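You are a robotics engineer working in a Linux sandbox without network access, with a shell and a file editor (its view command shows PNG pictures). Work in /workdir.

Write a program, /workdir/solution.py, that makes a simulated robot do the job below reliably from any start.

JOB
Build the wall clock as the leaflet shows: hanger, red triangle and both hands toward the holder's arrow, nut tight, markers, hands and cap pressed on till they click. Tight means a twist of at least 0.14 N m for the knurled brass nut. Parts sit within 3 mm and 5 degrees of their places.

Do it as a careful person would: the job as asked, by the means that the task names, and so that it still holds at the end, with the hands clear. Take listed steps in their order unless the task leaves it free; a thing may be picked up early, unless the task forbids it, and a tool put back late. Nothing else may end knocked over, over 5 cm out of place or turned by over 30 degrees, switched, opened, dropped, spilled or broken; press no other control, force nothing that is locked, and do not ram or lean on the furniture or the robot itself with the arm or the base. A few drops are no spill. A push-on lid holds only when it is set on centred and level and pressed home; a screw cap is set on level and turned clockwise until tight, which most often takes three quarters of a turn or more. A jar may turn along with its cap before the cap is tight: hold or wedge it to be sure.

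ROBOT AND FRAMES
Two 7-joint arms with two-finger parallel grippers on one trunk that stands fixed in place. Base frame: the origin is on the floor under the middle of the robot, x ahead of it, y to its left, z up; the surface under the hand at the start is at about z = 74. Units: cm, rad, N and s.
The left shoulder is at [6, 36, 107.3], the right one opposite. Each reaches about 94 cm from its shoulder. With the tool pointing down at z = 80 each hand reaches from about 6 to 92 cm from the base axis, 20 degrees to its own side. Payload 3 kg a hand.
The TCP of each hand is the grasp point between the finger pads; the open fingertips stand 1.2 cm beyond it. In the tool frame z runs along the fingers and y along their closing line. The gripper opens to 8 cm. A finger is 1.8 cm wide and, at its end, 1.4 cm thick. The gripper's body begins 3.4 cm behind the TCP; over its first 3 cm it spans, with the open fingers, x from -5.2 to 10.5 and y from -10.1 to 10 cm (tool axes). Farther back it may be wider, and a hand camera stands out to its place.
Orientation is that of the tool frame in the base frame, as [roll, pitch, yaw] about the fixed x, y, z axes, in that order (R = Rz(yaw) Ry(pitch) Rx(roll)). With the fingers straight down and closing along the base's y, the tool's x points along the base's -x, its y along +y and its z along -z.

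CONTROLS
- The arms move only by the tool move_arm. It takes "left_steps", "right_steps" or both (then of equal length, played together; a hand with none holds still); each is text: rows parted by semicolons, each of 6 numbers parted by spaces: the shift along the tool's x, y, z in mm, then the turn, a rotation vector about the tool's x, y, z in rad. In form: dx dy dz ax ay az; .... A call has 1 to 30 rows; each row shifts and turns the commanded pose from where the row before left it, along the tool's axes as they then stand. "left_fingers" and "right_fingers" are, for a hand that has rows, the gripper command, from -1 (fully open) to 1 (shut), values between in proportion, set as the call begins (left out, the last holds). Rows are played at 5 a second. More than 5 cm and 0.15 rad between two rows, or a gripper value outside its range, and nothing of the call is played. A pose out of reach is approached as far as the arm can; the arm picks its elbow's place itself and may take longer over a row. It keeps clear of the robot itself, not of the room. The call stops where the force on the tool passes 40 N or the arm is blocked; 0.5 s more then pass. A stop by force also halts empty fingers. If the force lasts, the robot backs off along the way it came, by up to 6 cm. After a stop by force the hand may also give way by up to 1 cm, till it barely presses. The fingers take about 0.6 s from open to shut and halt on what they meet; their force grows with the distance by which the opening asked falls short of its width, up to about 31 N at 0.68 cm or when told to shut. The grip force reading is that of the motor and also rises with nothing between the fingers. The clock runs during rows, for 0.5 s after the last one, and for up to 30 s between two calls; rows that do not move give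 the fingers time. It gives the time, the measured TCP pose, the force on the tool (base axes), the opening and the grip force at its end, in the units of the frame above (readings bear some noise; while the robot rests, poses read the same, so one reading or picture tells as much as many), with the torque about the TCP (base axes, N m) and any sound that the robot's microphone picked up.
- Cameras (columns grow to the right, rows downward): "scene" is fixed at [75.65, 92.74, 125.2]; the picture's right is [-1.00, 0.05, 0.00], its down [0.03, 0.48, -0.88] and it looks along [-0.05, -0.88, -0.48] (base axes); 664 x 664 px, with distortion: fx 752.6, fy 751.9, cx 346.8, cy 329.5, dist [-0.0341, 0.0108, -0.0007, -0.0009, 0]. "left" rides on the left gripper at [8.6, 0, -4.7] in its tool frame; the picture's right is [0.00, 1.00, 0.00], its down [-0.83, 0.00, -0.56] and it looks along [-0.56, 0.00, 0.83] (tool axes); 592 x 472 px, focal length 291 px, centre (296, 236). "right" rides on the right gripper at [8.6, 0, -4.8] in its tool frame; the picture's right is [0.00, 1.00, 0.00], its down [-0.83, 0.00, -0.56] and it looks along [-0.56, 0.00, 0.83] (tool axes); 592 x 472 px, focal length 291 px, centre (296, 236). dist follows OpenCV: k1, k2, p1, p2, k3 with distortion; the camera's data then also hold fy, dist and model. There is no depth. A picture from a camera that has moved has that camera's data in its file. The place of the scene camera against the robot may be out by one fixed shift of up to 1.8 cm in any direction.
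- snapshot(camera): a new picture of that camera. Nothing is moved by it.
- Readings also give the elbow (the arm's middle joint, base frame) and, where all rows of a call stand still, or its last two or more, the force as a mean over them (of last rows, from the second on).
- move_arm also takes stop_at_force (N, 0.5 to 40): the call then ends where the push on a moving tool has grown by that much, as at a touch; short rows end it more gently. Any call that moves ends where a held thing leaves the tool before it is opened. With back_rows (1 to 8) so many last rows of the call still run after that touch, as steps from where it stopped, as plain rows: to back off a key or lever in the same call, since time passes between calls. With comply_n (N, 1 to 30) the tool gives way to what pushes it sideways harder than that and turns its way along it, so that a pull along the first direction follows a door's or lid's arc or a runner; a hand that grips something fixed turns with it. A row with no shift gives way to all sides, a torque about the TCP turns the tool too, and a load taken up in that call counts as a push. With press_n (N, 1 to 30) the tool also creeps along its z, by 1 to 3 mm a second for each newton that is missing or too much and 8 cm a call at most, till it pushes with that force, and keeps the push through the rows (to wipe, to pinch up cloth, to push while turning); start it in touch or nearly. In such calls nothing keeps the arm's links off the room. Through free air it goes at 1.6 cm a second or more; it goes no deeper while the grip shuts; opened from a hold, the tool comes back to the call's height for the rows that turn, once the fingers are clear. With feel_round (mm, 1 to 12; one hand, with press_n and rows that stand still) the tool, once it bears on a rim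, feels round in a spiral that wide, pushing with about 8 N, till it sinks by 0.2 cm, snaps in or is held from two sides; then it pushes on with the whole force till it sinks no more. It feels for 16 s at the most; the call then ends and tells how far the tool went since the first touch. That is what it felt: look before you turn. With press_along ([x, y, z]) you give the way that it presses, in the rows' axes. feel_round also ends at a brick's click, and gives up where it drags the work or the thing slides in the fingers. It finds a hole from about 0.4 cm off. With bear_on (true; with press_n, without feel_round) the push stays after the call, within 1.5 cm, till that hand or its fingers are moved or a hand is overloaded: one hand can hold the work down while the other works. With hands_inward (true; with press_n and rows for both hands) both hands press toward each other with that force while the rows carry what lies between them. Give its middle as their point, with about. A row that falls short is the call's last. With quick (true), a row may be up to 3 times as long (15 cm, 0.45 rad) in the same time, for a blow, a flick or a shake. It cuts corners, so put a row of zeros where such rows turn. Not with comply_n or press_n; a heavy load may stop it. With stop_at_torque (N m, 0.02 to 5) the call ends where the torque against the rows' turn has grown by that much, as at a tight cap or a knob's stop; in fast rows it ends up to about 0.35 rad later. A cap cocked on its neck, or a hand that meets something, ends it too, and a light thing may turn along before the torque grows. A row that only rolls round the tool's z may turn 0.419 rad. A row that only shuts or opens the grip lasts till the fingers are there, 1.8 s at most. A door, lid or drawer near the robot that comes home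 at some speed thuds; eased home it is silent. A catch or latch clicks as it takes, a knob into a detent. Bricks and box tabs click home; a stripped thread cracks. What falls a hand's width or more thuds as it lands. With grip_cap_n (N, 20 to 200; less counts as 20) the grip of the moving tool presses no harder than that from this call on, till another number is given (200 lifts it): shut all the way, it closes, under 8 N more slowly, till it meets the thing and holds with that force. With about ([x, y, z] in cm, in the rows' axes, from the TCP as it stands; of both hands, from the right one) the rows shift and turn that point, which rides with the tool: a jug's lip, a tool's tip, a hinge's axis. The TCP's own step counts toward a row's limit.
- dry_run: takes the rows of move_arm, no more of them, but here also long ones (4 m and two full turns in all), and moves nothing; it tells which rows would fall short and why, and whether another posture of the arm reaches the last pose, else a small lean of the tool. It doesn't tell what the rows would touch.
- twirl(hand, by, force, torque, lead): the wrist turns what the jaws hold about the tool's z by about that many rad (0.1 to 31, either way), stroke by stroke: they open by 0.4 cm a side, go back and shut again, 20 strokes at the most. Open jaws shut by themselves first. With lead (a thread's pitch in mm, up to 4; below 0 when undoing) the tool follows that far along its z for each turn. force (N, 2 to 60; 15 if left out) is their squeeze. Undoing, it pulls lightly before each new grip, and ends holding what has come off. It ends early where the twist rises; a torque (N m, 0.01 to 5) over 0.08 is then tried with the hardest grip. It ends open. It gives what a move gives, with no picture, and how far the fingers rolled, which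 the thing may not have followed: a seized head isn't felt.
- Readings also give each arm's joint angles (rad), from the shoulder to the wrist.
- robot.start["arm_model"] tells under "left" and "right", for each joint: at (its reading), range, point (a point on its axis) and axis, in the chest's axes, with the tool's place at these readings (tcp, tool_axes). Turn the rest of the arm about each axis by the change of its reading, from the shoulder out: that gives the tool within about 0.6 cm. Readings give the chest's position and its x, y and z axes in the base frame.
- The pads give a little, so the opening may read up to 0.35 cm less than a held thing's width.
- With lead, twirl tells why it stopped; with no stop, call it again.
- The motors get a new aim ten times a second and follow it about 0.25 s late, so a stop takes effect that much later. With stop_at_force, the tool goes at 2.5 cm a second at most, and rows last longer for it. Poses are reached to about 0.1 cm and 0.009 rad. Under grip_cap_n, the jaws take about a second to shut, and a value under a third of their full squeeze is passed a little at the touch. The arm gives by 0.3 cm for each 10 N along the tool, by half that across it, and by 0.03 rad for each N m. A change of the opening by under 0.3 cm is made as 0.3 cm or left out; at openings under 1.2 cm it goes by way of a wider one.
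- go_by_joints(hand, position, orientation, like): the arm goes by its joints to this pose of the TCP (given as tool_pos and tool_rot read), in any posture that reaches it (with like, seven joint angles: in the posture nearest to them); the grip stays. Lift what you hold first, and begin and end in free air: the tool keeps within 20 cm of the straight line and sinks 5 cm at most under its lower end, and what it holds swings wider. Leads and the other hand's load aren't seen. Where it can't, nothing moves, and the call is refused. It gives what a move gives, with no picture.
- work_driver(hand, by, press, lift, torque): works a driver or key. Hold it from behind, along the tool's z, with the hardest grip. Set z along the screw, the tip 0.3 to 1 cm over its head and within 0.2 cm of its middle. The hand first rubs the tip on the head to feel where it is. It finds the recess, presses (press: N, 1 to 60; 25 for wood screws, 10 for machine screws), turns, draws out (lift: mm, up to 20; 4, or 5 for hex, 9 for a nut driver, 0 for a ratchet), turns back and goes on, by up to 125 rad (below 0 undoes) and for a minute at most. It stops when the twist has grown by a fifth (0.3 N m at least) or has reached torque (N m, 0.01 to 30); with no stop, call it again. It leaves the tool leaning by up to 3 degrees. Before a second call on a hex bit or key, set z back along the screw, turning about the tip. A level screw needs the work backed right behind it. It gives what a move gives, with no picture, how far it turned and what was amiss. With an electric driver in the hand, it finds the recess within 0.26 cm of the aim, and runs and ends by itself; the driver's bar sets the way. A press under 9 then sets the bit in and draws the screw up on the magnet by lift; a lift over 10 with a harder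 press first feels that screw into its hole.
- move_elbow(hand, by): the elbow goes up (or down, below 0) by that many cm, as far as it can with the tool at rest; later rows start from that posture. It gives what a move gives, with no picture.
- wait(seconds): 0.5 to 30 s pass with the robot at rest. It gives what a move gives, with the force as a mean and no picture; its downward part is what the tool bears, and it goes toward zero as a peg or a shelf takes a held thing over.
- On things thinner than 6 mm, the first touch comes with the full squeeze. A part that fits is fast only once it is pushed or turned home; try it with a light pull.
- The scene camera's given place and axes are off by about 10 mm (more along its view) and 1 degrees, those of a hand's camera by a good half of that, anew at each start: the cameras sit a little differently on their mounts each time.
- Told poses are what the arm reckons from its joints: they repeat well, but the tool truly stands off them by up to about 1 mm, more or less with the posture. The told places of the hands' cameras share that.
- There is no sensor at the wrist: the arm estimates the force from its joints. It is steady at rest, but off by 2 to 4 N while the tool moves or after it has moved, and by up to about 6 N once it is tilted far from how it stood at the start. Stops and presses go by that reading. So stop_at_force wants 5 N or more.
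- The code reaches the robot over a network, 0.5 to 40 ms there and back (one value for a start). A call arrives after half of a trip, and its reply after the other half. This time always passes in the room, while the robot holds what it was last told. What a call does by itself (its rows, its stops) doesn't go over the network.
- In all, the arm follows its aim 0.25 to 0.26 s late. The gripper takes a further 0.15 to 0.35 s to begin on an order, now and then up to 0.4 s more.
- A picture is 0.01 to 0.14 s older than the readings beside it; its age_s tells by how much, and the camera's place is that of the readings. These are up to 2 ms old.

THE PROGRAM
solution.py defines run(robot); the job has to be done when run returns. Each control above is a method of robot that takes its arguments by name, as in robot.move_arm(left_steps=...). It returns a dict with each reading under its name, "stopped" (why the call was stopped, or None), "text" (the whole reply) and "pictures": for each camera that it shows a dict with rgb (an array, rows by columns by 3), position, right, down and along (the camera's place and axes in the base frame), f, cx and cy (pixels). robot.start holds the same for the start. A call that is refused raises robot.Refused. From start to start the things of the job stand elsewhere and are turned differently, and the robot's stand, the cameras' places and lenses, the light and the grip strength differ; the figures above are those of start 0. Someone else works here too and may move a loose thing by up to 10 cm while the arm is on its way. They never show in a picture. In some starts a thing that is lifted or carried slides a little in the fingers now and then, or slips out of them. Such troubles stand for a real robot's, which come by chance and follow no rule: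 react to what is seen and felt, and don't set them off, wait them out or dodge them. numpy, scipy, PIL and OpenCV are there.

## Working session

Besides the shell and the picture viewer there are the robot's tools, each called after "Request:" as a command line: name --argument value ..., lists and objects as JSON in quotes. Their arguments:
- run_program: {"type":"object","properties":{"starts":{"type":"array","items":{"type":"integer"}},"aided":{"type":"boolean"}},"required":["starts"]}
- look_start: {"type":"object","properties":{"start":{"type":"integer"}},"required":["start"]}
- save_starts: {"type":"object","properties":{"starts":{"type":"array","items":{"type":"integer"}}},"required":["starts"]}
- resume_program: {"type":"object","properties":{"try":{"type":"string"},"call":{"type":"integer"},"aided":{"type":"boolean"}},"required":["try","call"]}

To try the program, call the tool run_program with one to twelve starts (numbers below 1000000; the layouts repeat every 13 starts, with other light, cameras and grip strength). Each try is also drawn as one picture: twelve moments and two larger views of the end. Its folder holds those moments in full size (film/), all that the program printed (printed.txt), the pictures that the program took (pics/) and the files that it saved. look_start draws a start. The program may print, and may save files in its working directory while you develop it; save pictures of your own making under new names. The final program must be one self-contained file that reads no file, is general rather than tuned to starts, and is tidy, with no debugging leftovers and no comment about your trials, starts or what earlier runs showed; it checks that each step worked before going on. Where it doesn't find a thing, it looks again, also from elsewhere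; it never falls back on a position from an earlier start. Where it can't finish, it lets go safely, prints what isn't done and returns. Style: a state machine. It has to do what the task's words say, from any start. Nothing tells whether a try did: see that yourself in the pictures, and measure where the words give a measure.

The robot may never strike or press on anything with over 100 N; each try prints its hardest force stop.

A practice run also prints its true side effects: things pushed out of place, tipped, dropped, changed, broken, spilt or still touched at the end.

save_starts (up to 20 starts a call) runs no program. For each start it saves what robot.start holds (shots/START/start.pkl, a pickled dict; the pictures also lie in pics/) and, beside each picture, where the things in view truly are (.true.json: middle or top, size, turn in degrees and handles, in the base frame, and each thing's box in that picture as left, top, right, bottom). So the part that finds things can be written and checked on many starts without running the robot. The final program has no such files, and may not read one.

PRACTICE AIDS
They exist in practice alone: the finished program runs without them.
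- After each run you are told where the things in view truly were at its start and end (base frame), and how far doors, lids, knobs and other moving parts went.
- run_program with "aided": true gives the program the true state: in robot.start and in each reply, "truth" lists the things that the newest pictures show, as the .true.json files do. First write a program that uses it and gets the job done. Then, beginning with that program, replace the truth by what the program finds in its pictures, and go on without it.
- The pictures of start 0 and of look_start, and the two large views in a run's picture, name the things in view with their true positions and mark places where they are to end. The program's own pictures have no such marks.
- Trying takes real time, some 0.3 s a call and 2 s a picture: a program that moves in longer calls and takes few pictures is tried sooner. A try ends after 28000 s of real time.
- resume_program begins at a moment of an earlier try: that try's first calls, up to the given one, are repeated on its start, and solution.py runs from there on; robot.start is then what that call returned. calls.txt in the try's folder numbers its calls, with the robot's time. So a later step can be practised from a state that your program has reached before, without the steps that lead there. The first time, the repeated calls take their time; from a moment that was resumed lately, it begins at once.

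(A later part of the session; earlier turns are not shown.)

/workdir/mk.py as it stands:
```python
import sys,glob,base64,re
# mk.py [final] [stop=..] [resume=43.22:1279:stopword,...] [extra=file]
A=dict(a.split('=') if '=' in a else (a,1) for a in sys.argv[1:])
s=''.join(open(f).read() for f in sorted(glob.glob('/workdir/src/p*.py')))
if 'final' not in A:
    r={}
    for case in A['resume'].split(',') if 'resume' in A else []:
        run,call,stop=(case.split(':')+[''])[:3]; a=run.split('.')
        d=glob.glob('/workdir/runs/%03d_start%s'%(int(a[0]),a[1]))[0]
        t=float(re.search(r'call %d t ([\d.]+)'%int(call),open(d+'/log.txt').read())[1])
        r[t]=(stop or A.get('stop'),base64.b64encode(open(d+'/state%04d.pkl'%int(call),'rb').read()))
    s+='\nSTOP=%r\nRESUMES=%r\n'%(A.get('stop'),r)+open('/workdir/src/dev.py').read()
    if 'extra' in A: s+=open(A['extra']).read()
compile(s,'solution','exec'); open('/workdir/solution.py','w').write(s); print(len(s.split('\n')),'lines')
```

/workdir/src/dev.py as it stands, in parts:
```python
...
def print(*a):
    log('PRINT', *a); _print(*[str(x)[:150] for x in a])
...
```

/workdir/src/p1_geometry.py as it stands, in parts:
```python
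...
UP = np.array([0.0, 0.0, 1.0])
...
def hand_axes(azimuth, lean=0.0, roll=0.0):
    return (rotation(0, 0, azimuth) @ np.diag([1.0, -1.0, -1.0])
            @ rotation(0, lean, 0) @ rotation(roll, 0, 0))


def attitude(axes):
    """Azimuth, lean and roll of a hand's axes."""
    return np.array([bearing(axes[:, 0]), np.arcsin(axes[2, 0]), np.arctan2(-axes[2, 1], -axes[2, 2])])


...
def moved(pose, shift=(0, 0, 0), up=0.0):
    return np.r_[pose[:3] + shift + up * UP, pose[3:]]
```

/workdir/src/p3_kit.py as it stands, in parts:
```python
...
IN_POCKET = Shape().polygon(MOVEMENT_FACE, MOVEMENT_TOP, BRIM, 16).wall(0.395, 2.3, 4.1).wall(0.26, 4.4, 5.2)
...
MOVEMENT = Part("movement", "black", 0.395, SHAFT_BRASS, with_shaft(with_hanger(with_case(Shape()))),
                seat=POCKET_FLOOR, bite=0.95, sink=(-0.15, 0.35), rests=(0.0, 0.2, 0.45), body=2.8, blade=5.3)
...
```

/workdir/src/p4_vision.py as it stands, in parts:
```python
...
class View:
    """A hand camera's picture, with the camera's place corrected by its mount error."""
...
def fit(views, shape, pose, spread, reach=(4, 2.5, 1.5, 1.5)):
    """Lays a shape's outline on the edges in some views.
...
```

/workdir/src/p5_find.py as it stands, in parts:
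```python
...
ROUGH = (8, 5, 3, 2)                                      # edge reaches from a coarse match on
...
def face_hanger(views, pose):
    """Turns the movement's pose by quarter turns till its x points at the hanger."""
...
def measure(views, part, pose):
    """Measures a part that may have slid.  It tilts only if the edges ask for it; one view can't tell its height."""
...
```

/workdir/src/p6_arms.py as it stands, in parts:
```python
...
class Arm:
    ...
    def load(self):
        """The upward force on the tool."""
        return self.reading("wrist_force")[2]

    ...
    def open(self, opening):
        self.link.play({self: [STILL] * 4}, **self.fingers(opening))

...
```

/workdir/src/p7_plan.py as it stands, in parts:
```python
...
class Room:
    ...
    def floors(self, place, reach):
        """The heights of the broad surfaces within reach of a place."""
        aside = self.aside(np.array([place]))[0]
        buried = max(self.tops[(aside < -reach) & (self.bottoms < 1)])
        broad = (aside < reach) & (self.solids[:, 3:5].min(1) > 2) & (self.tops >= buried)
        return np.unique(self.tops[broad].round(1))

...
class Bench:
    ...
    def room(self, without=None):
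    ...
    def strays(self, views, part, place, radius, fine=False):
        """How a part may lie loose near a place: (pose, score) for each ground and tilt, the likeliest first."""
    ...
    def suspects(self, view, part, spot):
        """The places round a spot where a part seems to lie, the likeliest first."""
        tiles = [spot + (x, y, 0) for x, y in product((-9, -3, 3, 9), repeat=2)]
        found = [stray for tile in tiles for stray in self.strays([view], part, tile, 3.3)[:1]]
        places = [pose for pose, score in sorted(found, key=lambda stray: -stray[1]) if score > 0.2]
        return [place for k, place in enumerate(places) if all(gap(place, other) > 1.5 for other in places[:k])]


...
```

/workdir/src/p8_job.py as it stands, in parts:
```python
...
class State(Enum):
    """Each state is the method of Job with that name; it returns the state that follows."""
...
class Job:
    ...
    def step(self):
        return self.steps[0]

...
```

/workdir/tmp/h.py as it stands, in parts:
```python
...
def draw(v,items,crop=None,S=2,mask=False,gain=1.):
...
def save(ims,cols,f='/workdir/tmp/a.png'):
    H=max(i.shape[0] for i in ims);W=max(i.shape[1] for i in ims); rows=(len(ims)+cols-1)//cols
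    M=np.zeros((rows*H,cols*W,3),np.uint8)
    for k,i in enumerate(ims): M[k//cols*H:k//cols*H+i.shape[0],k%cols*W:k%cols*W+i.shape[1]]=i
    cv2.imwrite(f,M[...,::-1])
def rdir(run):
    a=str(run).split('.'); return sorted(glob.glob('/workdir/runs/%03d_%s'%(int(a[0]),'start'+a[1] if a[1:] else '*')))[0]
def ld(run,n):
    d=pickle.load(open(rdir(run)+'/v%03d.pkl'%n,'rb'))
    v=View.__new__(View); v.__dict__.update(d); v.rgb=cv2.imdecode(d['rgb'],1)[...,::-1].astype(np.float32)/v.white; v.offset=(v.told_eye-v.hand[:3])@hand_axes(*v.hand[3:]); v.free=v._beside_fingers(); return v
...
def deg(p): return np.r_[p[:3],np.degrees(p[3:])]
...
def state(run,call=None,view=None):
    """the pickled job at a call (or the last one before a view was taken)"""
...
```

View /workdir/tmp/a.png

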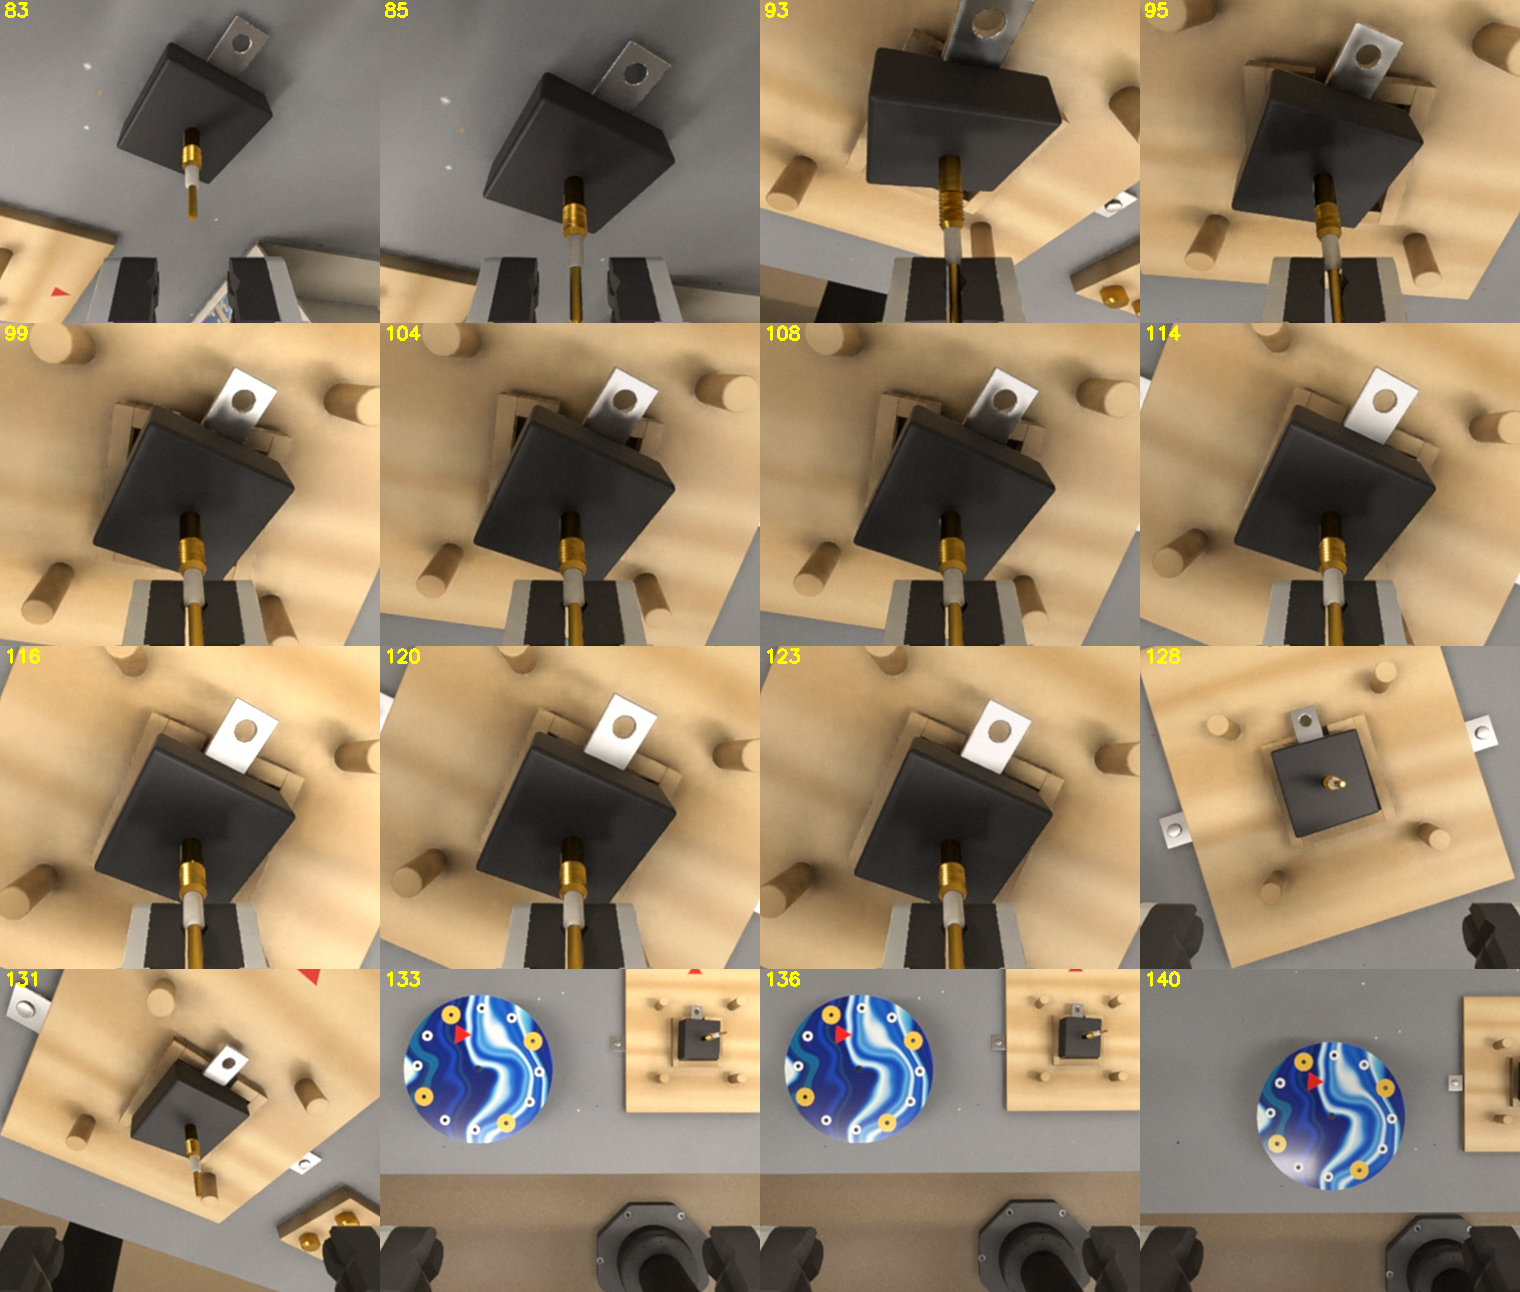

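```bash
cd /workdir; cat src/p5*.py; sed -n 95,296p src/p4*.py
```

```text
# ----------------------------------------------------------------------------- finding things

HALF_TURN = np.radians(np.arange(-90, 90, 3))
ROUGH = (8, 5, 3, 2)                                      # edge reaches from a coarse match on


def find_board(view, face, near, radius, heights=(0.0,)):
    """A wooden board with its top at the height of near; its yaw is known up to half a turn."""
    pose, score = max((match(view, "wood", face, near[:3] + height * UP, radius, HALF_TURN)
                       for height in heights), key=lambda found: found[1])
    pose, support = fit([view], Shape(WARM).polygon(face, 0, count=20), pose,
                        (1, 1, 0.05 + np.ptp(heights), 0, 0, 0.1), (5, 3, 2))
    return pose if score > 0.7 and support > 0.6 else None


def find_holder(view, near, radius):
    """The holder, with its x along the arrow, in the view of a camera not yet calibrated."""
    pose = find_board(view, HOLDER_FACE, near, radius, heights=(-2, -1, 0, 1, 2))
    if pose is None:
        return None
    for candidate in (pose, pose + [0, 0, 0, 0, 0, np.pi]):
        if view.share(on(candidate, ARROW), "red") > 0.3:
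            return level(candidate, wrap(candidate[5]))
    return None


def find_dial(view, near, radius):
    """The dial without markers, its face at about the height of near."""
    pose, score = match(view, "blue", circle(DIAL_RADIUS), near, radius, rim=1.0)
    if score < 0.3:
        return None
    pose = snap(view, Shape().ring(DIAL_RADIUS, 0, count=90), pose, 2.0)
    rings = np.vstack([HOLES[k] + circle(0.75) for k in GOLD_HOLES])
    triangle = np.array([(4.7, 0.5, 0), (4.7, -0.5, 0), (4.7, 0, 0), (5.2, 0, 0), (5.7, 0, 0)])
    poses = [level(pose, yaw) for yaw in np.radians(np.arange(-180, 180, 1.5))]
    pose = max(poses, key=lambda p: view.share(on(p, rings), "wood") + view.share(on(p, triangle), "red"))
    pose, support = fit([view], dial_shape(bare=True), pose, (1, 1, 1, 0.01, 0.01, 0.1), (2.5, 2, 1.5, 1.5))
    return pose if support > 0.5 and view.share(on(pose, triangle), "red") > 0.2 else None


def find_movement(view, near, radius):
    """Roughly where the movement stands on its foot, at the height of near."""
    pose, score = match(view, "black", MOVEMENT_FACE, near[:3] + 1.6 * UP, radius, HALF_TURN[15:45], 0.15, 0.9)
    pose = snap(view, CASE, moved(pose, up=-1.6), 1.2)
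    pose, support = fit([view], CASE, pose, (1, 1, 0.3, 0, 0, 0.3), ROUGH)
    return pose if score > 0.5 and support > 0.5 else None


def face_hanger(views, pose):
    """Turns the movement's pose by quarter turns till its x points at the hanger."""
    poses = [pose + [0, 0, 0, 0, 0, k * np.pi / 2] for k in range(4)]
    evidence = []
    for candidate in poses:
        seen = []
        for view in views:
            _, pixels, normals = visible_outline(view, HANGER, candidate)
            steps = np.arange(-3, 3.1, 0.5)[None, :, None] * normals[:, None]
            if len(pixels):
                profile = view.sample(pixels[:, None] + steps, cv2.GaussianBlur(view.rgb, (0, 0), 1.0))
                seen.extend(np.linalg.norm(profile[:, 3:] - profile[:, :-3], axis=2).max(1))
        evidence.append(np.percentile(seen, 40) if seen else 0.0)
    runner_up, best = np.argsort(evidence)[-2:]
    return poses[best] if evidence[best] > 1.6 * evidence[runner_up] else None


def find_stock(view, tray, near, radius):
    """A tray's pose, and by kind the poses of the parts that wait in their places on it."""
    pose = find_board(view, rectangle(*tray.size), near, radius)
    if pose is None:
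        return None
    ways = []
    for way in (pose, pose + [0, 0, 0, 0, 0, np.pi]):
        found = {part: [scan([view], part, [level(place, way[5])], 0.4) for place in on(way, part.slots)]
                 for part in SMALL_PARTS if part.tray is tray}
        ways.append((way, {part: [p for p, score in own if score > 0.25] for part, own in found.items()}))
    return max(ways, key=lambda way: sum(map(len, way[1].values())))


def resting_poses(part, place, fine=False):
    """The ways in which a part can lie on level ground, with its middle over a place."""
    spins = np.arange(0, TURN, 0.07 if fine else 0.2)
    poses = [level(place)] if part.pin else []            # with its pin in a hole
    for tilt in part.rests:
        if np.sin(tilt) < 0.1:
            turns = [(spin, 0) for spin in spins] if part.blade else [(0, 0)]
        elif part.body:
            turns = [(way, spin) for way in np.arange(0, TURN, np.pi / 4) for spin in np.arange(24) * TURN / 24]
        else:
            turns = [(way, spin * np.pi / 2) for way in np.arange(0, TURN, np.pi / (24 if fine else 12))
                     for spin in ((1, -1) if part.blade else (0,))]
        for way, spin in turns:
            axes = rotation(0, 0, way) @ rotation(0, tilt, 0) @ rotation(0, 0, spin)
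            middle = axes[:, 2] * min(part.height, MOVEMENT_TOP) / 2
            poses.append(thing_pose(place[:3] - [middle[0], middle[1], (part.hull @ axes[2]).min()], axes))
    return poses


def turned_over(part, pose):
    return thing_pose(on(pose, part.height * UP), thing_axes(pose) @ rotation(FLIPPED, 0, 0))


def swivelled(part, pose, hinge):
    """The poses to which a part may slide between pads that close along a hinge."""
    pinch = on(pose, (part.height - part.bite / 2) * UP)
    tips = [rotation(*angle * hinge) for angle in np.linspace(-0.36, 0.36, 13 if part.body else 7)]
    return [thing_pose(pinch + tip @ (pose[:3] - pinch), tip @ thing_axes(pose) @ rotation(0, 0, turn))
            for tip in tips for turn in np.linspace(-0.6, 0.6, 31)]


def measure(views, part, pose):
    """Measures a part that may have slid.  It tilts only if the edges ask for it; one view can't tell its height."""
    rise, turn = 0.3 * (len(views) > 1), 0.15 * bool(part.blade)
    best, support = fit(views, part.shape, pose, (0.08, 0.08, rise / 3, 0, 0, turn / 3), (3, 2, 1.5))
    margin = 0.1 if gap(best, pose) < 0.15 else 0.0
    starts = [pose, snap(views[0], part.shape, pose, 0.7)]
    if part.blade:
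        starts.append(scan(views, part, swivelled(part, pose, hand_axes(*views[0].hand[3:])[:, 1]), 0.5)[0])
    for start in starts:
        other, share = fit(views, part.shape, start, (0.3, 0.3, rise, 0.15, 0.15, turn), ROUGH)
        if share > support + margin:
            best, support, margin = other, share, 0.0
    return best, support


def points_so(views, part, pose):
    """The share of a clock hand's blade that is seen where a pose has it; its hub alone fits any turn."""
    return fit(views, part.pointer, pose, (0.02, 0.02, 0, 0, 0, 0.005), (1.5,))[1] if part.pointer else 1.0


def find_on_seat(views, part, seat, least=0.45, anyhow=False):
    """A part's pose on its seat; with anyhow also where it has stuck on its way there, or turned far."""
    heights = np.arange(0, part.entry + 0.1, 0.15) if anyhow else part.resting + np.array([0, 0.15, 0.3])
    turns = [0] if not part.blade else np.arange(-31, 32) * 0.1 if anyhow else np.arange(-12, 13) * 0.04
    pose, score = scan(views, part, [seat + [0, 0, height, 0, 0, turn] for height in heights for turn in turns], 0.1)
    pose, support = fit(views, part.shape, pose, (0.05, 0.05, 0.15, 0.05, 0.05, 0.1 * bool(part.blade)))
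    return pose if score > 0.2 and support > least and points_so(views, part, pose) > 0.5 else None


def finger_edges(opening):
    """Points and tangents, in the tool frame, on the edges of the dark finger pads."""
    share = np.linspace(0, 1, 6)[:, None]
    points, tangents = [], []
    for side in (1, -1):
        for start, end in np.array(PAD_EDGES) + [0, opening / 2, 0]:
            points.append((start + share * (end - start)) * [1, side, 1])
            tangents.append(np.tile((end - start) * [side, 1, side], (len(share), 1)))
    return np.vstack(points), np.vstack(tangents)


def calibrate(views, holder, mount):
    """Finds a camera's mount error, and the holder's pose, from the holder's and the pads' edges.

    Returns both, and the share of those edges that they explain.
    """
    numbers, offset = np.r_[mount, holder], np.mean([view.offset for view in views], 0)
    for view in views:
        view.offset = offset
    for holder_reach, pad_reach in ((3, 0), (1.6, 0), (0.8, 0), (0.3, 0), (0.2, 10), (0.2, 5), (0.15, 3), (0.15, 2)):
        sightings, expected = [], 0
        for view in views:
            view.set_mount(numbers)
            points, pixels, normals = visible_outline(view, HOLDER, numbers[6:])
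            reach = max(2.0, holder_reach * view.scale(numbers[6:]))
            if len(points):
                edge, found = view.edges(pixels, normals, reach, WARM)
                sightings.append((view, True, points[found], edge[found], normals[found], reach))
                expected += len(points)
            if pad_reach:
                points, tangents = finger_edges(view.opening)
                points, ahead = view.from_tool(points), view.from_tool(points + tangents)
                pixels, normals = view.across(points, ahead - points)
                edge, found = view.edges(pixels, normals, pad_reach, DARK)
                sightings.append((view, False, points[found], edge[found], normals[found], pad_reach))
                expected += len(points)

        def misses(trial):
            parts = []
            for view, of_holder, points, edge, normals, reach in sightings:
                view.set_mount(trial)
                off = ((view.project(on(trial[6:], points) if of_holder else points) - edge) * normals).sum(1)
                parts.append(softened(off * (0.5 if of_holder else 1.0), max(0.3, reach / 7)))
            return np.concatenate(parts)

        numbers = least_squares(misses, numbers, x_scale=[1, 1, 1, 0.03, 0.03, 0.03] * 2, ftol=1e-5).x
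    return numbers[:6], numbers[6:], np.count_nonzero(np.abs(misses(numbers)) < 0.45) / expected


        """The middle of what a view straight down shows beyond the fingers, at a height."""
        return self.cast(self.centre - [0, 50], z)

    def scale(self, place):
        """Pixels per cm at a place."""
        return self.focal / max((place[:3] - self.eye) @ self.axes[:, 2], 1.0)

    def sample(self, pixels, image=None):
        pixels = np.asarray(pixels, np.float32)
        return cv2.remap(self.rgb if image is None else image, pixels, None, cv2.INTER_LINEAR)

    def sees(self, pixels):
        return self.sample(pixels[None], self.free)[0] > 0 if len(pixels) else np.zeros(0, bool)

    def share(self, points, colour):
        """How much the points that are in view are of a colour."""
        pixels = self.project(np.asarray(points))
        pixels = pixels[self.sees(pixels)]
        return float(likeness(self.sample(pixels[None]), colour).mean()) if len(pixels) else 0.0

    def across(self, points, tangents):
        """Pixels of edge points, and the picture's directions across the edges."""
        pixels = self.project(points)
        along = self.project(points + 0.01 * tangents) - pixels
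        normals = np.c_[-along[:, 1], along[:, 0]]
        return pixels, normals / np.maximum(np.linalg.norm(normals, axis=1, keepdims=True), 1e-9)

    def edges(self, pixels, normals, reach, tint=None):
        """The strongest edge within reach of each pixel, and whether there is one."""
        steps = np.arange(-reach - 2, reach + 2.01, 0.5)
        along = np.c_[normals[:, 1], -normals[:, 0]][:, None]
        line = pixels[:, None] + steps[None, :, None] * normals[:, None]
        profile = sum(self.sample(line + k * along) for k in (-0.8, 0, 0.8)) / 3
        slope = 2 * gaussian_filter1d(profile, 1.5, axis=1, order=1)
        strength = np.linalg.norm(slope, axis=2) if tint is None else -slope @ np.array(tint)
        best = np.argmax(strength[:, 4:-4], 1) + 4
        before, peak, after = (strength[np.arange(len(best)), best + k] for k in (-1, 0, 1))
        bend = np.minimum(before - 2 * peak + after, -1e-9)
        found = (peak >= before) & (peak >= after) & (peak > 0.025)
        offset = steps[best] + 0.25 * np.clip((before - after) / bend, -1, 1)
        return pixels + offset[:, None] * normals, found


def visible_outline(view, shape, pose):
    """A shape's edge points that the view shows: in its frame, as pixels, and their normals."""
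    axes = thing_axes(pose)
    points, tangents = shape.outline((view.eye - pose[:3]) @ axes)
    pixels, normals = view.across(points @ axes.T + pose[:3], tangents @ axes.T)
    seen = view.sees(pixels)
    return points[seen], pixels[seen], normals[seen]


def level_grid(middle, span, cell):
    grid = np.arange(-span, span + 1) * cell
    return np.dstack([*np.meshgrid(middle[0] + grid, middle[1] + grid), np.full((len(grid),) * 2, middle[2])])


def match(view, colour, patch, near, radius, yaws=(0.0,), cell=0.25, rim=0.75):
    """Where a level patch of a colour, set off from what is round it, fits best.

    Returns the pose and a score from 0 (no contrast) to 1.
    """
    half = int((np.linalg.norm(patch, axis=1).max() + rim) / cell) + 1
    plane = level_grid(near, int(radius / cell) + half, cell)
    pixels = view.project(plane)
    plan = likeness(view.sample(pixels), colour) * view.sample(pixels, view.free)
    brush = cv2.getStructuringElement(cv2.MORPH_ELLIPSE, (2 * round(rim / cell) + 1,) * 2)
    best = (level(near), -1.0)
    for yaw in yaws:
        inside = np.zeros((2 * half + 1,) * 2, np.float32)
        corners = np.array(patch)[:, :2] @ rotation(0, 0, yaw)[:2, :2].T / cell + half
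        cv2.fillPoly(inside, [np.round(16 * corners).astype(np.int32)], 1.0, shift=4)
        around = cv2.dilate(inside, brush) - inside
        scores = cv2.matchTemplate(plan, inside / inside.sum() - around / around.sum(), cv2.TM_CCORR)
        _, score, _, (column, row) = cv2.minMaxLoc(scores)
        if score > best[1]:
            best = (level(plane[row + half, column + half], yaw), score)
    return best


def slopes(rgb, blur):
    """How steeply the colour changes along each of eight directions."""
    dy, dx = np.gradient(cv2.GaussianBlur(rgb, (0, 0), blur), axis=(0, 1))
    return np.array([np.linalg.norm(dx * np.cos(a) + dy * np.sin(a), axis=2) for a in np.arange(8) * np.pi / 8])


def paler(rgb, width):
    """How much each pixel belongs to a narrow thing that is paler than its ground, from 0 to 1."""
    pale = cv2.GaussianBlur(rgb.min(2), (0, 0), 0.8) + 0.02
    ground = cv2.morphologyEx(pale, cv2.MORPH_OPEN, np.ones((width, width), np.uint8))
    return np.clip((pale / ground - 1.1) / 0.15, 0, 1)


class Plan:
    """A view laid on a level plane, for trying a part's outline at all shifts at once."""

    def __init__(self, view, part, middle, reach, cell, extent):
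        self.eye, self.part, self.middle, self.cell, self.extent = view.eye, part, middle, cell, extent
        self.margin = int((1.5 * extent + 1.5) / cell)
        pixels = view.project(level_grid(middle, reach + self.margin, cell))
        rgb, free = view.sample(pixels), view.sample(pixels, view.free).astype(np.float32)
        sharp = slopes(rgb, 0.8)
        edges = np.clip(1.6 * (sharp - np.maximum(np.roll(sharp, 4, 0), slopes(rgb, 2.5))) / (sharp + 0.012), 0, 1)
        colour = likeness(rgb, part.colour) * (paler(rgb, int(2.5 / cell)) if part.colour == "white" else 1)
        maps = np.array([*(edges * free), colour * free, free], np.float32)
        self.maps = sliding_window_view(maps, (2 * reach + 1,) * 2, axis=(1, 2))

    def laid(self, points):
        share = (self.middle[2] - self.eye[2]) / (points[:, 2:] - self.eye[2])
        return (self.eye + share * (points - self.eye) - self.middle)[:, :2] / self.cell + self.margin

    def means(self, layers, spots, groups):
        """For each group of spots, and each shift, the mean of a map under them."""
        columns, rows = np.clip(np.round(spots).astype(int), 0, 2 * self.margin).T
        total, seen = (np.tensordot(groups.astype(np.float32), self.maps[k, rows, columns], 1) for k in (layers, -1))
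        return total / np.maximum(seen, 0.7 * groups.sum(1, dtype=np.float32)[:, None, None])

    def scores(self, pose):
        """The colour and the edges of all directions have to fit; one straight edge is no sign."""
        points, tangents = self.part.shape.outline((self.eye - pose[:3]) @ thing_axes(pose))
        near, skin = points[:, 0] <= self.extent, self.part.skin[self.part.skin[:, 0] <= self.extent]
        spots = self.laid(on(pose, points[near]))
        along = self.laid(on(pose, (points + 0.01 * tangents)[near])) - spots
        across = np.round(np.arctan2(along[:, 0], -along[:, 1]) * 8 / np.pi).astype(int) % 8
        halves = (across - np.arange(0, 8, 2)[:, None]) % 8 < 4
        edges = self.means(across, spots, halves[halves.sum(1) > 5]).min(0, initial=len(points) > 10)
        colour = self.means(-2, self.laid(on(pose, skin)), np.ones((1, len(skin))))[0]
        return edges * np.minimum(1, 1.4 * colour)


def rank(views, part, poses, radius, extent=None):
    """Shifts each of some poses near each other, by up to a radius, to where its edges and colour fit best.

    What stands out farther than extent is left out.  Returns (pose, score from 0 to 1), the best first.
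    """
    middle = np.mean([on(pose, part.skin).mean(0) for pose in poses], 0)
    cell = 1 / min(views[0].scale(middle), 16)
    reach = int(radius / cell) + 1
    plans = [Plan(view, part, middle, reach, cell, extent or part.extent + 0.05) for view in views]
    found = []
    for pose in poses:
        _, score, _, corner = cv2.minMaxLoc(np.mean([plan.scores(pose) for plan in plans], 0))
        found.append((moved(pose, np.r_[(np.array(corner) - reach) * cell, 0]), score))
    return sorted(found, key=lambda candidate: -candidate[1])


def scan(views, part, poses, radius):
    return rank(views, part, poses, radius)[0]


def snap(view, shape, pose, radius):
    """Shifts a pose, by up to a radius, to where its outline lies on the most edges."""
    _, pixels, normals = visible_outline(view, shape, pose)
    if len(pixels) < 8:
        return pose
    smooth = cv2.GaussianBlur(view.rgb, (0, 0), 0.8)
    reach = max(2, int(radius * view.scale(pose)))
    shifts = np.mgrid[-reach:reach + 1, -reach:reach + 1].reshape(2, -1).T
    shifts = shifts[np.linalg.norm(shifts, axis=1) <= reach]
    spots = pixels[None] + shifts[:, None]
    slope = view.sample(spots + 0.7 * normals, smooth) - view.sample(spots - 0.7 * normals, smooth)
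    score = np.sqrt(np.linalg.norm(slope, axis=2)).mean(1)
    return moved(pose, view.cast(view.project(pose[:3]) + shifts[np.argmax(score)], pose[2]) - pose[:3])


def softened(misses, width):
    """Misses shrunk beyond a width, so that stray edges weigh little in a least squares fit."""
    return np.sign(misses) * width * np.sqrt(np.log1p((misses / width) ** 2))


def fit(views, shape, pose, spread, reach=(4, 2.5, 1.5, 1.5)):
    """Lays a shape's outline on the edges in some views.

    spread tells how far each number of the pose may be off (0 holds it).  Returns the pose
    and the share of the outline that was found.
    """
    start, spread = np.array(pose, float), np.array(spread, float)
    loose = spread > 0
    numbers, support = start.copy(), 0.0
    for pixels_off in reach:
        sightings, expected = [], 0
        for view in views:
            points, pixels, normals = visible_outline(view, shape, numbers)
            if len(points):
                grain = max(1.0, view.scale(start) / 20)      # from close by, half a millimetre counts as a pixel
                edge, found = view.edges(pixels, normals, pixels_off * grain, shape.tint)
                sightings.append((view, points[found], edge[found], normals[found] / grain))
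                expected += len(points)
        if sum(len(sighting[1]) for sighting in sightings) < 10:
            return start, 0.0

        def misses(change):
            numbers[loose] = start[loose] + change * spread[loose]
            off = np.concatenate([((view.project(on(numbers, points)) - edge) * normals).sum(1)
                                  for view, points, edge, normals in sightings])
            return np.r_[softened(off, max(0.7, pixels_off / 2.5)), change]

        result = least_squares(misses, (numbers - start)[loose] / spread[loose], xtol=1e-4, ftol=1e-4)
        support = np.count_nonzero(np.abs(misses(result.x)[:-loose.sum()]) < 0.73) / expected
    return numbers, support
```

```bash
cd /workdir; sed -n 1,94p src/p4*.py; cat runs/081_start2009/pics/128_left.json; cat tmp/drop.py
```

```text
# ------------------------------------------------------------------------------------- vision

CAMERA = np.array([8.6, 0.0, -4.72])                      # nominal mount, in the tool frame
CAMERA_AXES = rotation(0, -0.5974, 0) @ rotation(0, 0, np.pi / 2)
PAD_EDGES = [((0.709, 0.75, 1.094), (0.709, 0.25, 1.094)),            # y counts from the pad's face
             ((0.915, 0.94, -0.35), (0.915, 0.94, 0.65)),
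             ((-0.65, 0.801, -0.613), (0.6, 0.801, -0.613)),
             ((-0.863, 0.25, -0.559), (-0.863, 0.65, -0.559))]

# Hue (degrees), saturation and brightness, once the table has been made neutral and 1 bright.
COLOURS = {
    "wood": ((18, 52), (0.24, 1.0), (0.45, 9)),
    "red": ((-22, 14), (0.3, 1.0), (0.3, 9)),
    "orange": ((12, 31), (0.62, 1.0), (0.3, 9)),
    "brass": ((31, 56), (0.56, 1.0), (0.25, 9)),
    "steel": ((-999, 999), (0.0, 0.3), (0.4, 1.5)),
    "white": ((-999, 999), (0.0, 0.2), (0.75, 9)),
    "black": ((-999, 999), (0.0, 0.45), (0.0, 0.5)),
    "blue": ((175, 270), (0.25, 1.0), (0.1, 9)),
}


def likeness(rgb, colour):
    """How much each pixel is of a colour, from 0 to 1."""
    hue, saturation, value = np.moveaxis(cv2.cvtColor(rgb, cv2.COLOR_RGB2HSV), -1, 0)
    channels = ((hue + 60) % 360 - 60, saturation, value)
    share = 1.0
    for x, (low, high), soft in zip(channels, COLOURS[colour], (5, 0.08, 0.15)):
        share = share * np.clip(1 + np.minimum(x - low, high - x) / soft, 0, 1)
    return share.astype(np.float32)


def table_colour(rgb):
    """The colour of the table, which fills most of an overview."""
    pixels = rgb[:280:3, ::3].reshape(-1, 3).astype(np.float32) + 1
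    colour = np.median(pixels, 0)
    for _ in range(3):
        stray = np.ptp(pixels / colour, axis=1) + 0.3 * np.abs((pixels / colour).mean(1) - 1)
        colour = np.median(pixels[stray < np.median(stray)], 0)
    return colour.astype(np.float32)


class View:
    """A hand camera's picture, with the camera's place corrected by its mount error."""

    def __init__(self, picture, shift, hand, opening, white, mount):
        self.rgb, self.white = np.asarray(picture["rgb"], np.float32) / white, white
        self.hand, self.opening = hand, opening
        self.focal = picture["f"]
        self.centre = np.array([picture["cx"], picture["cy"]]) - 0.5
        self.told_eye = picture["position"] + shift
        u, _, vt = np.linalg.svd(np.array([picture["right"], picture["down"], picture["along"]]).T)
        self.told_axes = u @ vt
        self.offset = (self.told_eye - hand[:3]) @ hand_axes(*hand[3:])
        self.set_mount(mount)
        self.free = self._beside_fingers()

    def set_mount(self, mount):
        self.eye = self.told_eye + self.told_axes @ mount[:3]
        self.axes = self.told_axes @ rotation(*mount[3:6])

    def _beside_fingers(self):
        free = np.zeros(self.rgb.shape[:2], np.uint8)
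        free[3:(432 if self.opening > 3.5 else -3), 3:-3] = 1
        pad = [(x, y, z) for x in (-1.0, 1.0) for y in (0.03, 1.5) for z in (-0.7, 1.25)]
        link = [(x, y, z) for x in (-1.2, 1.3) for y, z in ((0.2, -0.5), (1.5, -0.3), (1.5, -3.4), (4.0, -3.4))]
        return self._blanked(free, [self.from_tool((np.array(body) + [0, self.opening / 2, 0]) * [1, side, 1])
                                    for side in (1, -1) for body in (pad, link)])

    def _blanked(self, free, bodies):
        for corners in bodies:
            cv2.fillConvexPoly(free, cv2.convexHull(np.round(self.project(corners)).astype(np.int32)), 0)
        return free

    def without(self, bodies):
        """The same view, blind to some convex bodies that are given by their corners."""
        view = copy(self)
        view.free = self._blanked(self.free.copy(), bodies)
        return view

    def from_tool(self, points):
        """Base frame places of tool frame points, as the told camera place has them."""
        return (np.asarray(points) - self.offset) @ CAMERA_AXES @ self.told_axes.T + self.told_eye

    def project(self, points):
        seen = (points - self.eye) @ self.axes
        return seen[..., :2] / np.maximum(seen[..., 2:], 0.1) * self.focal + self.centre

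    def cast(self, pixel, z):
        """Where the ray of a pixel meets a level plane."""
        ray = self.axes @ np.r_[(pixel - self.centre) / self.focal, 1.0]
        return self.eye + ray * (z - self.eye[2]) / ray[2]

    def middle(self, z):
{"position": [72.84, 14.77, 95.93], "right": [-0.3008, -0.9537, -0.0046], "down": [-0.9537, 0.3008, -0.0032], "along": [0.0045, 0.0035, -1.0], "f": 291.4, "cx": 296.0, "cy": 236.0, "age_s": 0.027}_DROPS = {'movement': 1, 'red spacer': 1, 'washer': 1, 'nut': 1, 'gold marker': 2, 'white marker': 3, 'hour hand': 1, 'minute hand': 1, 'cap': 1}
def HOOK(job, name):
    step = job.step
    if name == 'carry_part' and not getattr(step, 'dropped', 0):
        step.dropped = 1
        done = job.__dict__.setdefault('drops', {})
        if done.get(step.name, 0) >= _DROPS[step.name]: return None
        done[step.name] = done.get(step.name, 0) + 1
        rng = np.random.default_rng(int(abs(job.link.reply['t'] * 100)))
        hold, room = job.hold, job.bench.room()
        for hole, hand in islice(placements(room, hold, job.seats()), 1):
            step.hole, step.azimuth = hole, hand[3]
            way = low_route(room, hold, job.aim(step.part.entry + 2))
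            k = rng.integers(2, len(way))
            hold.arm.go(*way[:k], step=2.5, rest=0)
            log('PRINT INJECT', step.name, k, len(way), _deg(hold.pose))
            hold.arm.open(hold.width + 1.0)
            raise Trouble('injected drop')
    if name == 'recover' and step.troubles > PATIENCE and step.part in (GOLD, WHITE, HOUR, MINUTE):
        log('PRINT SKIPPED', step.name)
        for arm in job.arms: arm.withdraw()
        job.hold = None
        return State.DONE
```

```bash
cd /workdir; cat > tmp/nosearch.py <<'E'
def HOOK(job, name):
    if job.step.troubles > 11: return State.DONE
E
python mk.py stop=spacer extra=tmp/nosearch.py
```

```text
2487 lines
```

Request:
run_program --starts '[2009]' --aided true

```text
start 2009: the program ran to its end; ended at 170 s after 101 calls; force stops 0; side effects: none; picture: runs/082_start2009/film.png
truly, at the start (base frame, cm): clock movement middle [85.5, 40.0, 77.4], turned -2.0 degrees; red rubber spacer middle [85.2, -5.8, 75.8], turned -86.0 degrees; blue resin dial middle [68.3, 45.7, 80.5], turned -63.0 degrees; steel washer middle [85.5, -11.8, 75.7], turned -86.0 degrees; knurled brass nut middle [85.9, -17.8, 75.2], turned -86.0 degrees; large gold marker middle [66.3, -3.9, 75.6], turned -93.0 degrees; large gold marker middle [66.0, -8.1, 75.6], turned -93.0 degrees; large gold marker middle [70.7, -4.2, 75.6], turned -93.0 degrees; large gold marker middle [70.4, -8.4, 75.6], turned -93.0 degrees; small white marker middle [65.8, -12.3, 75.6], turned -93.0 degrees; small white marker middle [65.6, -16.5, 75.6], turned -93.0 degrees; small white marker middle [65.3, -20.7, 75.6], turned -93.0 degrees; small white marker middle [65.1, -24.9, 75.6], turned -93.0 degrees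; small white marker middle [70.2, -12.6, 75.6], turned -93.0 degrees; small white marker middle [70.0, -16.7, 75.6], turned -93.0 degrees; small white marker middle [69.7, -20.9, 75.6], turned -93.0 degrees
truly, at the end (base frame, cm): clock movement middle [74.2, 15.0, 78.3], turned -89.0 degrees; large gold marker middle [66.3, -3.9, 75.6], turned -93.0 degrees; large gold marker middle [70.7, -4.2, 75.6], turned -93.0 degrees; small white marker middle [70.0, -16.7, 75.6], turned -93.0 degrees; small white marker middle [69.7, -20.9, 75.6], turned -93.0 degrees; small white marker middle [69.5, -25.1, 75.6], turned -93.0 degrees; short hour hand middle [79.7, -7.0, 75.2], turned -176.0 degrees
not done: red spacer, dial, washer, nut, running the nut down, aligning the dial, tightening the nut, gold marker, gold marker, gold marker, gold mark
```

```bash
cd /workdir; cp final_080.py solution.py; grep -n "CAL" runs/082_start2009/log.txt; awk '/STATE pick_part/{f=1} f' runs/082_start2009/log.txt | cut -c1-200 | head -70
```

```text
29:   CAL [-0.14 -0.36  1.37  0.45  0.29  0.01] [74.27 14.97  0.88 -0.06 -0.03  0.07] 0.99
54:   CAL [ 0.31  0.59  0.07  0.17  0.34 -0.17] [74.36 14.92  0.81 -0.14 -0.12 -0.09] 0.98
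STATE pick_part movement call 64 t 115.0
   #65 l 14 [85.49 38.78  9.5 ] F [-1.4 -1.7 -0.7] tz 0.1 op 2.08 0.0 left=0.48
   LOOK v027 left [ 85.49  38.78   9.49 118.03  -3.9    0.21]
   FIT pick_part [27] [85.45 38.86 -0.02  0.    0.   87.44] d [-0.03  0.04 -0.02  0.    0.   -0.39] 0.93 T movement [85.5, 40.0, 77.4] -2.0 0
   #67 l 5 [85.48 38.9   6.45] F [-1.1 -1.9  0.1] tz 0.19 op 2.08 0.2
   LOOK v028 left [ 85.48  38.9    6.44 118.03  -4.18  -0.09]
   FIT pick_part [27, 28] [85.45 38.85 -0.01  0.    0.   87.35] d [-0.   -0.01  0.01  0.    0.   -0.09] 0.90 T movement [85.5, 40.0, 77.4] -2.0 0
   #69 l 6 [85.47 38.84  4.55] F [-3.5 -1.6  0.1] tz 0.12 op 2.08 0.1 stop_at_force=12
      err [ 0.02 -0.01  0.07 -0.32 -0.11 -0.09]
   #70 l 8 [85.46 38.84  4.55] F [-3.5 -1.5 -0.1] tz 0.12 op 0.65 26.1 grip_cap_n=200 left=1.0
   #71 l 4 [85.45 38.81  6.49] F [-1.2 -1.4 -0.7] tz -0.21 op 0.65 25.9
STATE carry_part movement call 71 t 129.3
   #72 dry_run every row is in reach
   #73 l 19 [73.06 14.87  8.23] F [-2.2 -1.1 -0.2] tz 0.0 op 0.65 25.9
   LOOK v029 left [73.06 14.87  8.22 30.6  -4.18  0.21]
   MOVED clock movement [74.3, 14.9, 81.1] -89.0 0
   SCAN measure [29] [73.06 14.83  3.67  0.23  0.2   0.41] 0.42 T movement [74.3, 14.9, 81.1] -89.0 0
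   MEAS [29] [73.02 14.86  3.67  0.23  0.2   0.18] d [-0.04 -0.03  0.    0.    0.   -0.23] 0.69 T movement [74.3, 14.9, 81.1] -89.0 0
   FIT sight [29] [74.26 15.    0.86  0.    0.    0.07] d [-0.01  0.02 -0.01  0.    0.    0.  ] 0.86 T movement [74.3, 14.9, 81.1] -89.0 0
   #75 l 4 [72.97 15.03  6.76] F [-2.1 -1.7 -1.6] tz 0.07 op 0.65 25.6
      err [-0.06  0.01  0.01  0.12 -0.06  0.21]
   LOOK v030 left [72.97 15.03  6.75 30.6  -4.18  0.21]
   MOVED clock movement [74.2, 15.0, 79.6] -89.0 0
   SCAN measure [30] [72.93 15.02  2.2   0.23  0.2   0.18] 0.43 T movement [74.2, 15.0, 79.6] -89.0 0
   MEAS [30] [72.94 15.02  2.2   0.23  0.2   0.15] d [ 0.01  0.    0.    0.    0.   -0.03] 0.72 T movement [74.2, 15.0, 79.6] -89.0 0
   FIT sight [30] [74.27 15.    0.86  0.    0.    0.07] d [ 0.01  0.   -0.01  0.    0.    0.  ] 0.84 T movement [74.2, 15.0, 79.6] -89.0 0
   #77 l 3 [73.07 15.07  6.53] F [-2.3 -1.2 -1. ] tz -0.03 op 0.65 26.3
      err [ 0.04  0.05  0.03 -0.31  0.06 -0.32]
STATE fit_part movement call 77 t 137.1
   #78 l 12 [73.06 15.09  6.22] F [-2.2 -1.2  0.4] tz -0.12 op 0.65 26.1 stop_at_force=6 STOP stopped in row 7 (left hand): the force on the tool changed by as much as was asked; the commanded pose no
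      err [-0.01  0.02  0.92  0.    0.    0.  ]
   #79 l 2 [73.07 15.09  6.58] F [-1.9 -1.5 -0.6] tz -0.26 op 0.65 25.5
   LOOK v031 left [73.07 15.09  6.57 30.19 -4.07 -0.32]
   SCAN measure [31] [73.07 15.05  2.02 -0.17 -0.16 -0.21] 0.36 T movement [74.3, 15.1, 79.4] -90.0 0
   MEAS [31] [73.07 15.03  2.02 -0.17 -0.16 -0.43] d [-0.   -0.01  0.    0.    0.   -0.22] 0.65 T movement [74.3, 15.1, 79.4] -90.0 0
   FIT sight [31] [74.27 14.98  0.88  0.    0.    0.07] d [ 0.01 -0.02  0.01  0.    0.    0.  ] 0.82 T movement [74.3, 15.1, 79.4] -90.0 0
   #81 l 3 [73.04 15.01  6.47] F [-1.7 -1.2 -0.3] tz -0.11 op 0.65 26.0
      err [-0.   -0.   -0.02 -0.01  0.06 -0.32]
   #82 l 11 [73.06 14.99  6.21] F [-1.8 -0.8  1. ] tz -0.09 op 0.65 26.4 stop_at_force=6 STOP stopped in row 6 (left hand): the force on the tool changed by as much as was asked; the commanded pose no
      err [ 0.02 -0.02  0.89  0.    0.    0.  ]
   #83 l 2 [73.05 15.    6.62] F [-1.8 -1.4 -0.5] tz -0.27 op 0.65 25.8
   LOOK v032 left [73.05 15.    6.61 30.71 -4.07 -0.32]
   SCAN measure [32] [73.05 14.94  2.06 -0.17 -0.17  0.08] 0.42 T movement [74.3, 15.0, 79.4] -89.0 0
   MEAS [32] [73.03 14.95  2.06 -0.17 -0.17  0.21] d [-0.02  0.01  0.    0.    0.    0.13] 0.66 T movement [74.3, 15.0, 79.4] -89.0 0
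   FIT sight [32] [74.26 14.98  0.87  0.    0.    0.07] d [-0.01  0.01  0.    0.    0.    0.  ] 0.84 T movement [74.3, 15.0, 79.4] -89.0 0
   #85 l 3 [73.16 15.07  6.5 ] F [-1.2 -1.   0.2] tz -0.11 op 0.65 26.0
      err [ 0.04  0.01 -0.02  0.11 -0.06  0.38]
   #86 l 11 [73.18 15.04  6.14] F [-1.7 -1.2  1.1] tz 0.19 op 0.65 25.8 stop_at_force=6 STOP stopped in row 7 (left hand): the force on the tool changed by as much as was asked; the commanded pose now
      err [ 0.02 -0.03  0.83  0.    0.    0.  ]
   #87 l 2 [73.12 15.05  6.54] F [-1.1 -1.1 -1.8] tz -0.15 op 0.65 26.2
   LOOK v033 left [73.12 15.05  6.53 30.71 -4.18  0.38]
   SCAN measure [33] [72.93 14.69  2.01 -3.14  6.2   0.18] 0.40 T movement [74.4, 15.0, 79.4] -90.0 2
   MEAS [33] [73.17 15.09  1.98  0.37  0.29 -1.84] d [ 0.1   0.05  0.    0.    0.   -2.  ] 0.53 T movement [74.4, 15.0, 79.4] -90.0 2
   FIT sight [33] [74.26 15.    0.86  0.    0.    0.07] d [ 0.    0.01 -0.01  0.    0.    0.  ] 0.84 T movement [74.4, 15.0, 79.4] -90.0 2
   #89 l 3 [72.85 15.05  6.47] F [-2.2 -1.7 -2.9] tz 0.0 op 0.65 26.0
      err [-0.05  0.    0.04  0.01  0.06 -0.09]
   #90 l 11 [72.95 15.04  6.2 ] F [-2.4 -0.9 -2.1] tz -0.07 op 0.65 25.7 stop_at_force=6 STOP stopped in row 5 (left hand): the force on the tool changed by as much as was asked; the commanded pose no
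      err [ 0.1  -0.01  0.9   0.    0.    0.  ]
   #91 l 2 [72.93 15.02  6.62] F [-3.3 -1.  -4. ] tz -0.33 op 0.65 26.1
   LOOK v034 left [72.93 15.02  6.61 32.6  -4.07 -0.09]
   SCAN measure [34] [72.94 15.04  2.06  0.03 -0.05  2.38] 0.39 T movement [74.2, 15.1, 79.5] -88.0 0
   MEAS [34] [72.93 15.    2.06  0.03 -0.05  1.96] d [-0.08 -0.03  0.    0.    0.    1.87] 0.68 T movement [74.2, 15.1, 79.5] -88.0 0
   FIT sight [34] [74.27 14.99  0.87  0.    0.    0.07] d [ 0.01 -0.   -0.    0.    0.    0.  ] 0.84 T movement [74.2, 15.1, 79.5] -88.0 0
   #93 l 3 [72.94 15.02  6.49] F [-2.7 -1.4 -1.1] tz -0.08 op 0.65 26.5
      err [-0.01  0.06 -0.03 -0.01  0.   -0.09]
   #94 l 11 [72.95 14.98  5.4 ] F [-1.4 -0.4  1.9] tz 0.2 op 0.65 25.7 stop_at_force=6
      err [ 0.01 -0.04  0.09  0.    0.    0.  ]
   #95 l 4 [72.95 14.99  5.32] F [-1.6 -1.5 -0.9] tz 0.17 op 1.66 0.1 left=0.58
   #96 l 4 [72.95 14.99  8.65] F [-1.5  0.  -2.8] tz -0.11 op 1.66 0.1
STATE check_movement movement call 96 t 159.1
```

```bash
cd /workdir; cat >> tmp/h.py <<'E'

def pic(run,n,like,opening=8.0):
    """a view from a picture of any run, with the calibration of a dev view of the same start"""
    import json
    f=glob.glob(rdir(run)+'/pics/%03d_*.png'%n)[0]; d=json.load(open(f[:-3]+'json'))
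    d={k:np.array(v) if isinstance(v,list) else v for k,v in d.items()}; d['rgb']=cv2.imread(f)[...,::-1]
    u,_,vt=np.linalg.svd(np.array([d['right'],d['down'],d['along']]).T)
    A=u@vt@(hand_axes(*like.hand[3:]).T@like.told_axes).T
    hand=np.r_[d['position']-74*UP-A@like.offset,attitude(A)]
    mount=np.r_[(like.eye-like.told_eye)@like.told_axes,Rotation.from_matrix(like.told_axes.T@like.axes).as_rotvec()]
    v=View(d,-74*UP,hand,opening,like.white,mount); v.n=n; return v
E
cat > tmp/m1.py <<'E'
exec(open('/workdir/tmp/h.py').read())
like=ld('82.2009',29); job=state('82.2009',call=71); bench=job.bench
V={n:pic('81.2009',n,like) for n in (128,131,143,145,148,151,154,158)}
for n,v in V.items(): print(n,deg(v.hand))
seat=bench.seat(MOVEMENT); room=bench.room()
views=[V[128],V[131]]
print(fit(views, IN_POCKET, seat, (0.3, 0.3, 0.3, 0.05, 0.05, 0.1), ROUGH))
p,s=measure(views,MOVEMENT,moved(seat,up=0.5)); print(deg(p),s)
t=time.process_time()
print([deg(x) for x in bench.suspects(V[143],MOVEMENT,np.r_[seat[:2],0])],time.process_time()-t)
print(room.floors(seat,1.5), room.floors(seat,3.3))
for pose,score in bench.strays(views,MOVEMENT,seat,1.5,fine=True):
    print(deg(pose),score,face_hanger(views,pose) is not None, [ (deg(a),b) for a,b in [measure(views,MOVEMENT,pose)]])
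save([draw(V[n],[(MOVEMENT.shape,p)],S=1) for n in (128,131,143,145,148,151)],3)
E
python tmp/m1.py
```

```text
128 [ 68.676  16.153  13.201 -17.568  34.449   0.274]
131 [75.69  16.813 13.491 34.023 -0.115  0.192]
143 [ 68.858  16.676  13.351 -16.867  34.566  -0.503]
145 [76.218 17.551 13.587 34.917 -0.091  0.162]
148 [59.48  34.03  35.242  0.05  34.437  0.298]
151 [65.495 46.033 35.269 -0.149 34.465  0.153]
154 [65.397 22.008 35.268  0.026 34.344 -0.472]
158 [ 65.897  17.185  17.297 -17.287  34.488  -0.054]
(array([73.108, 15.357,  1.372,  0.141, -0.036, -0.018]), np.float64(0.7327586206896551))
[73.126 15.376  1.422  8.537 -3.012 -1.431] 0.812
[array([ 72.64 ,  14.868,   2.758, -25.783,   0.   ,  -0.   ])] 87.43191591099999
[1.7] [1.7]
[ 74.203  15.785   1.7     0.      0.    -67.219] 0.12118792533874512 True [(array([ 74.214,  15.705,   1.531,   0.   ,   0.   , -68.054]), np.float64(0.324))]
```

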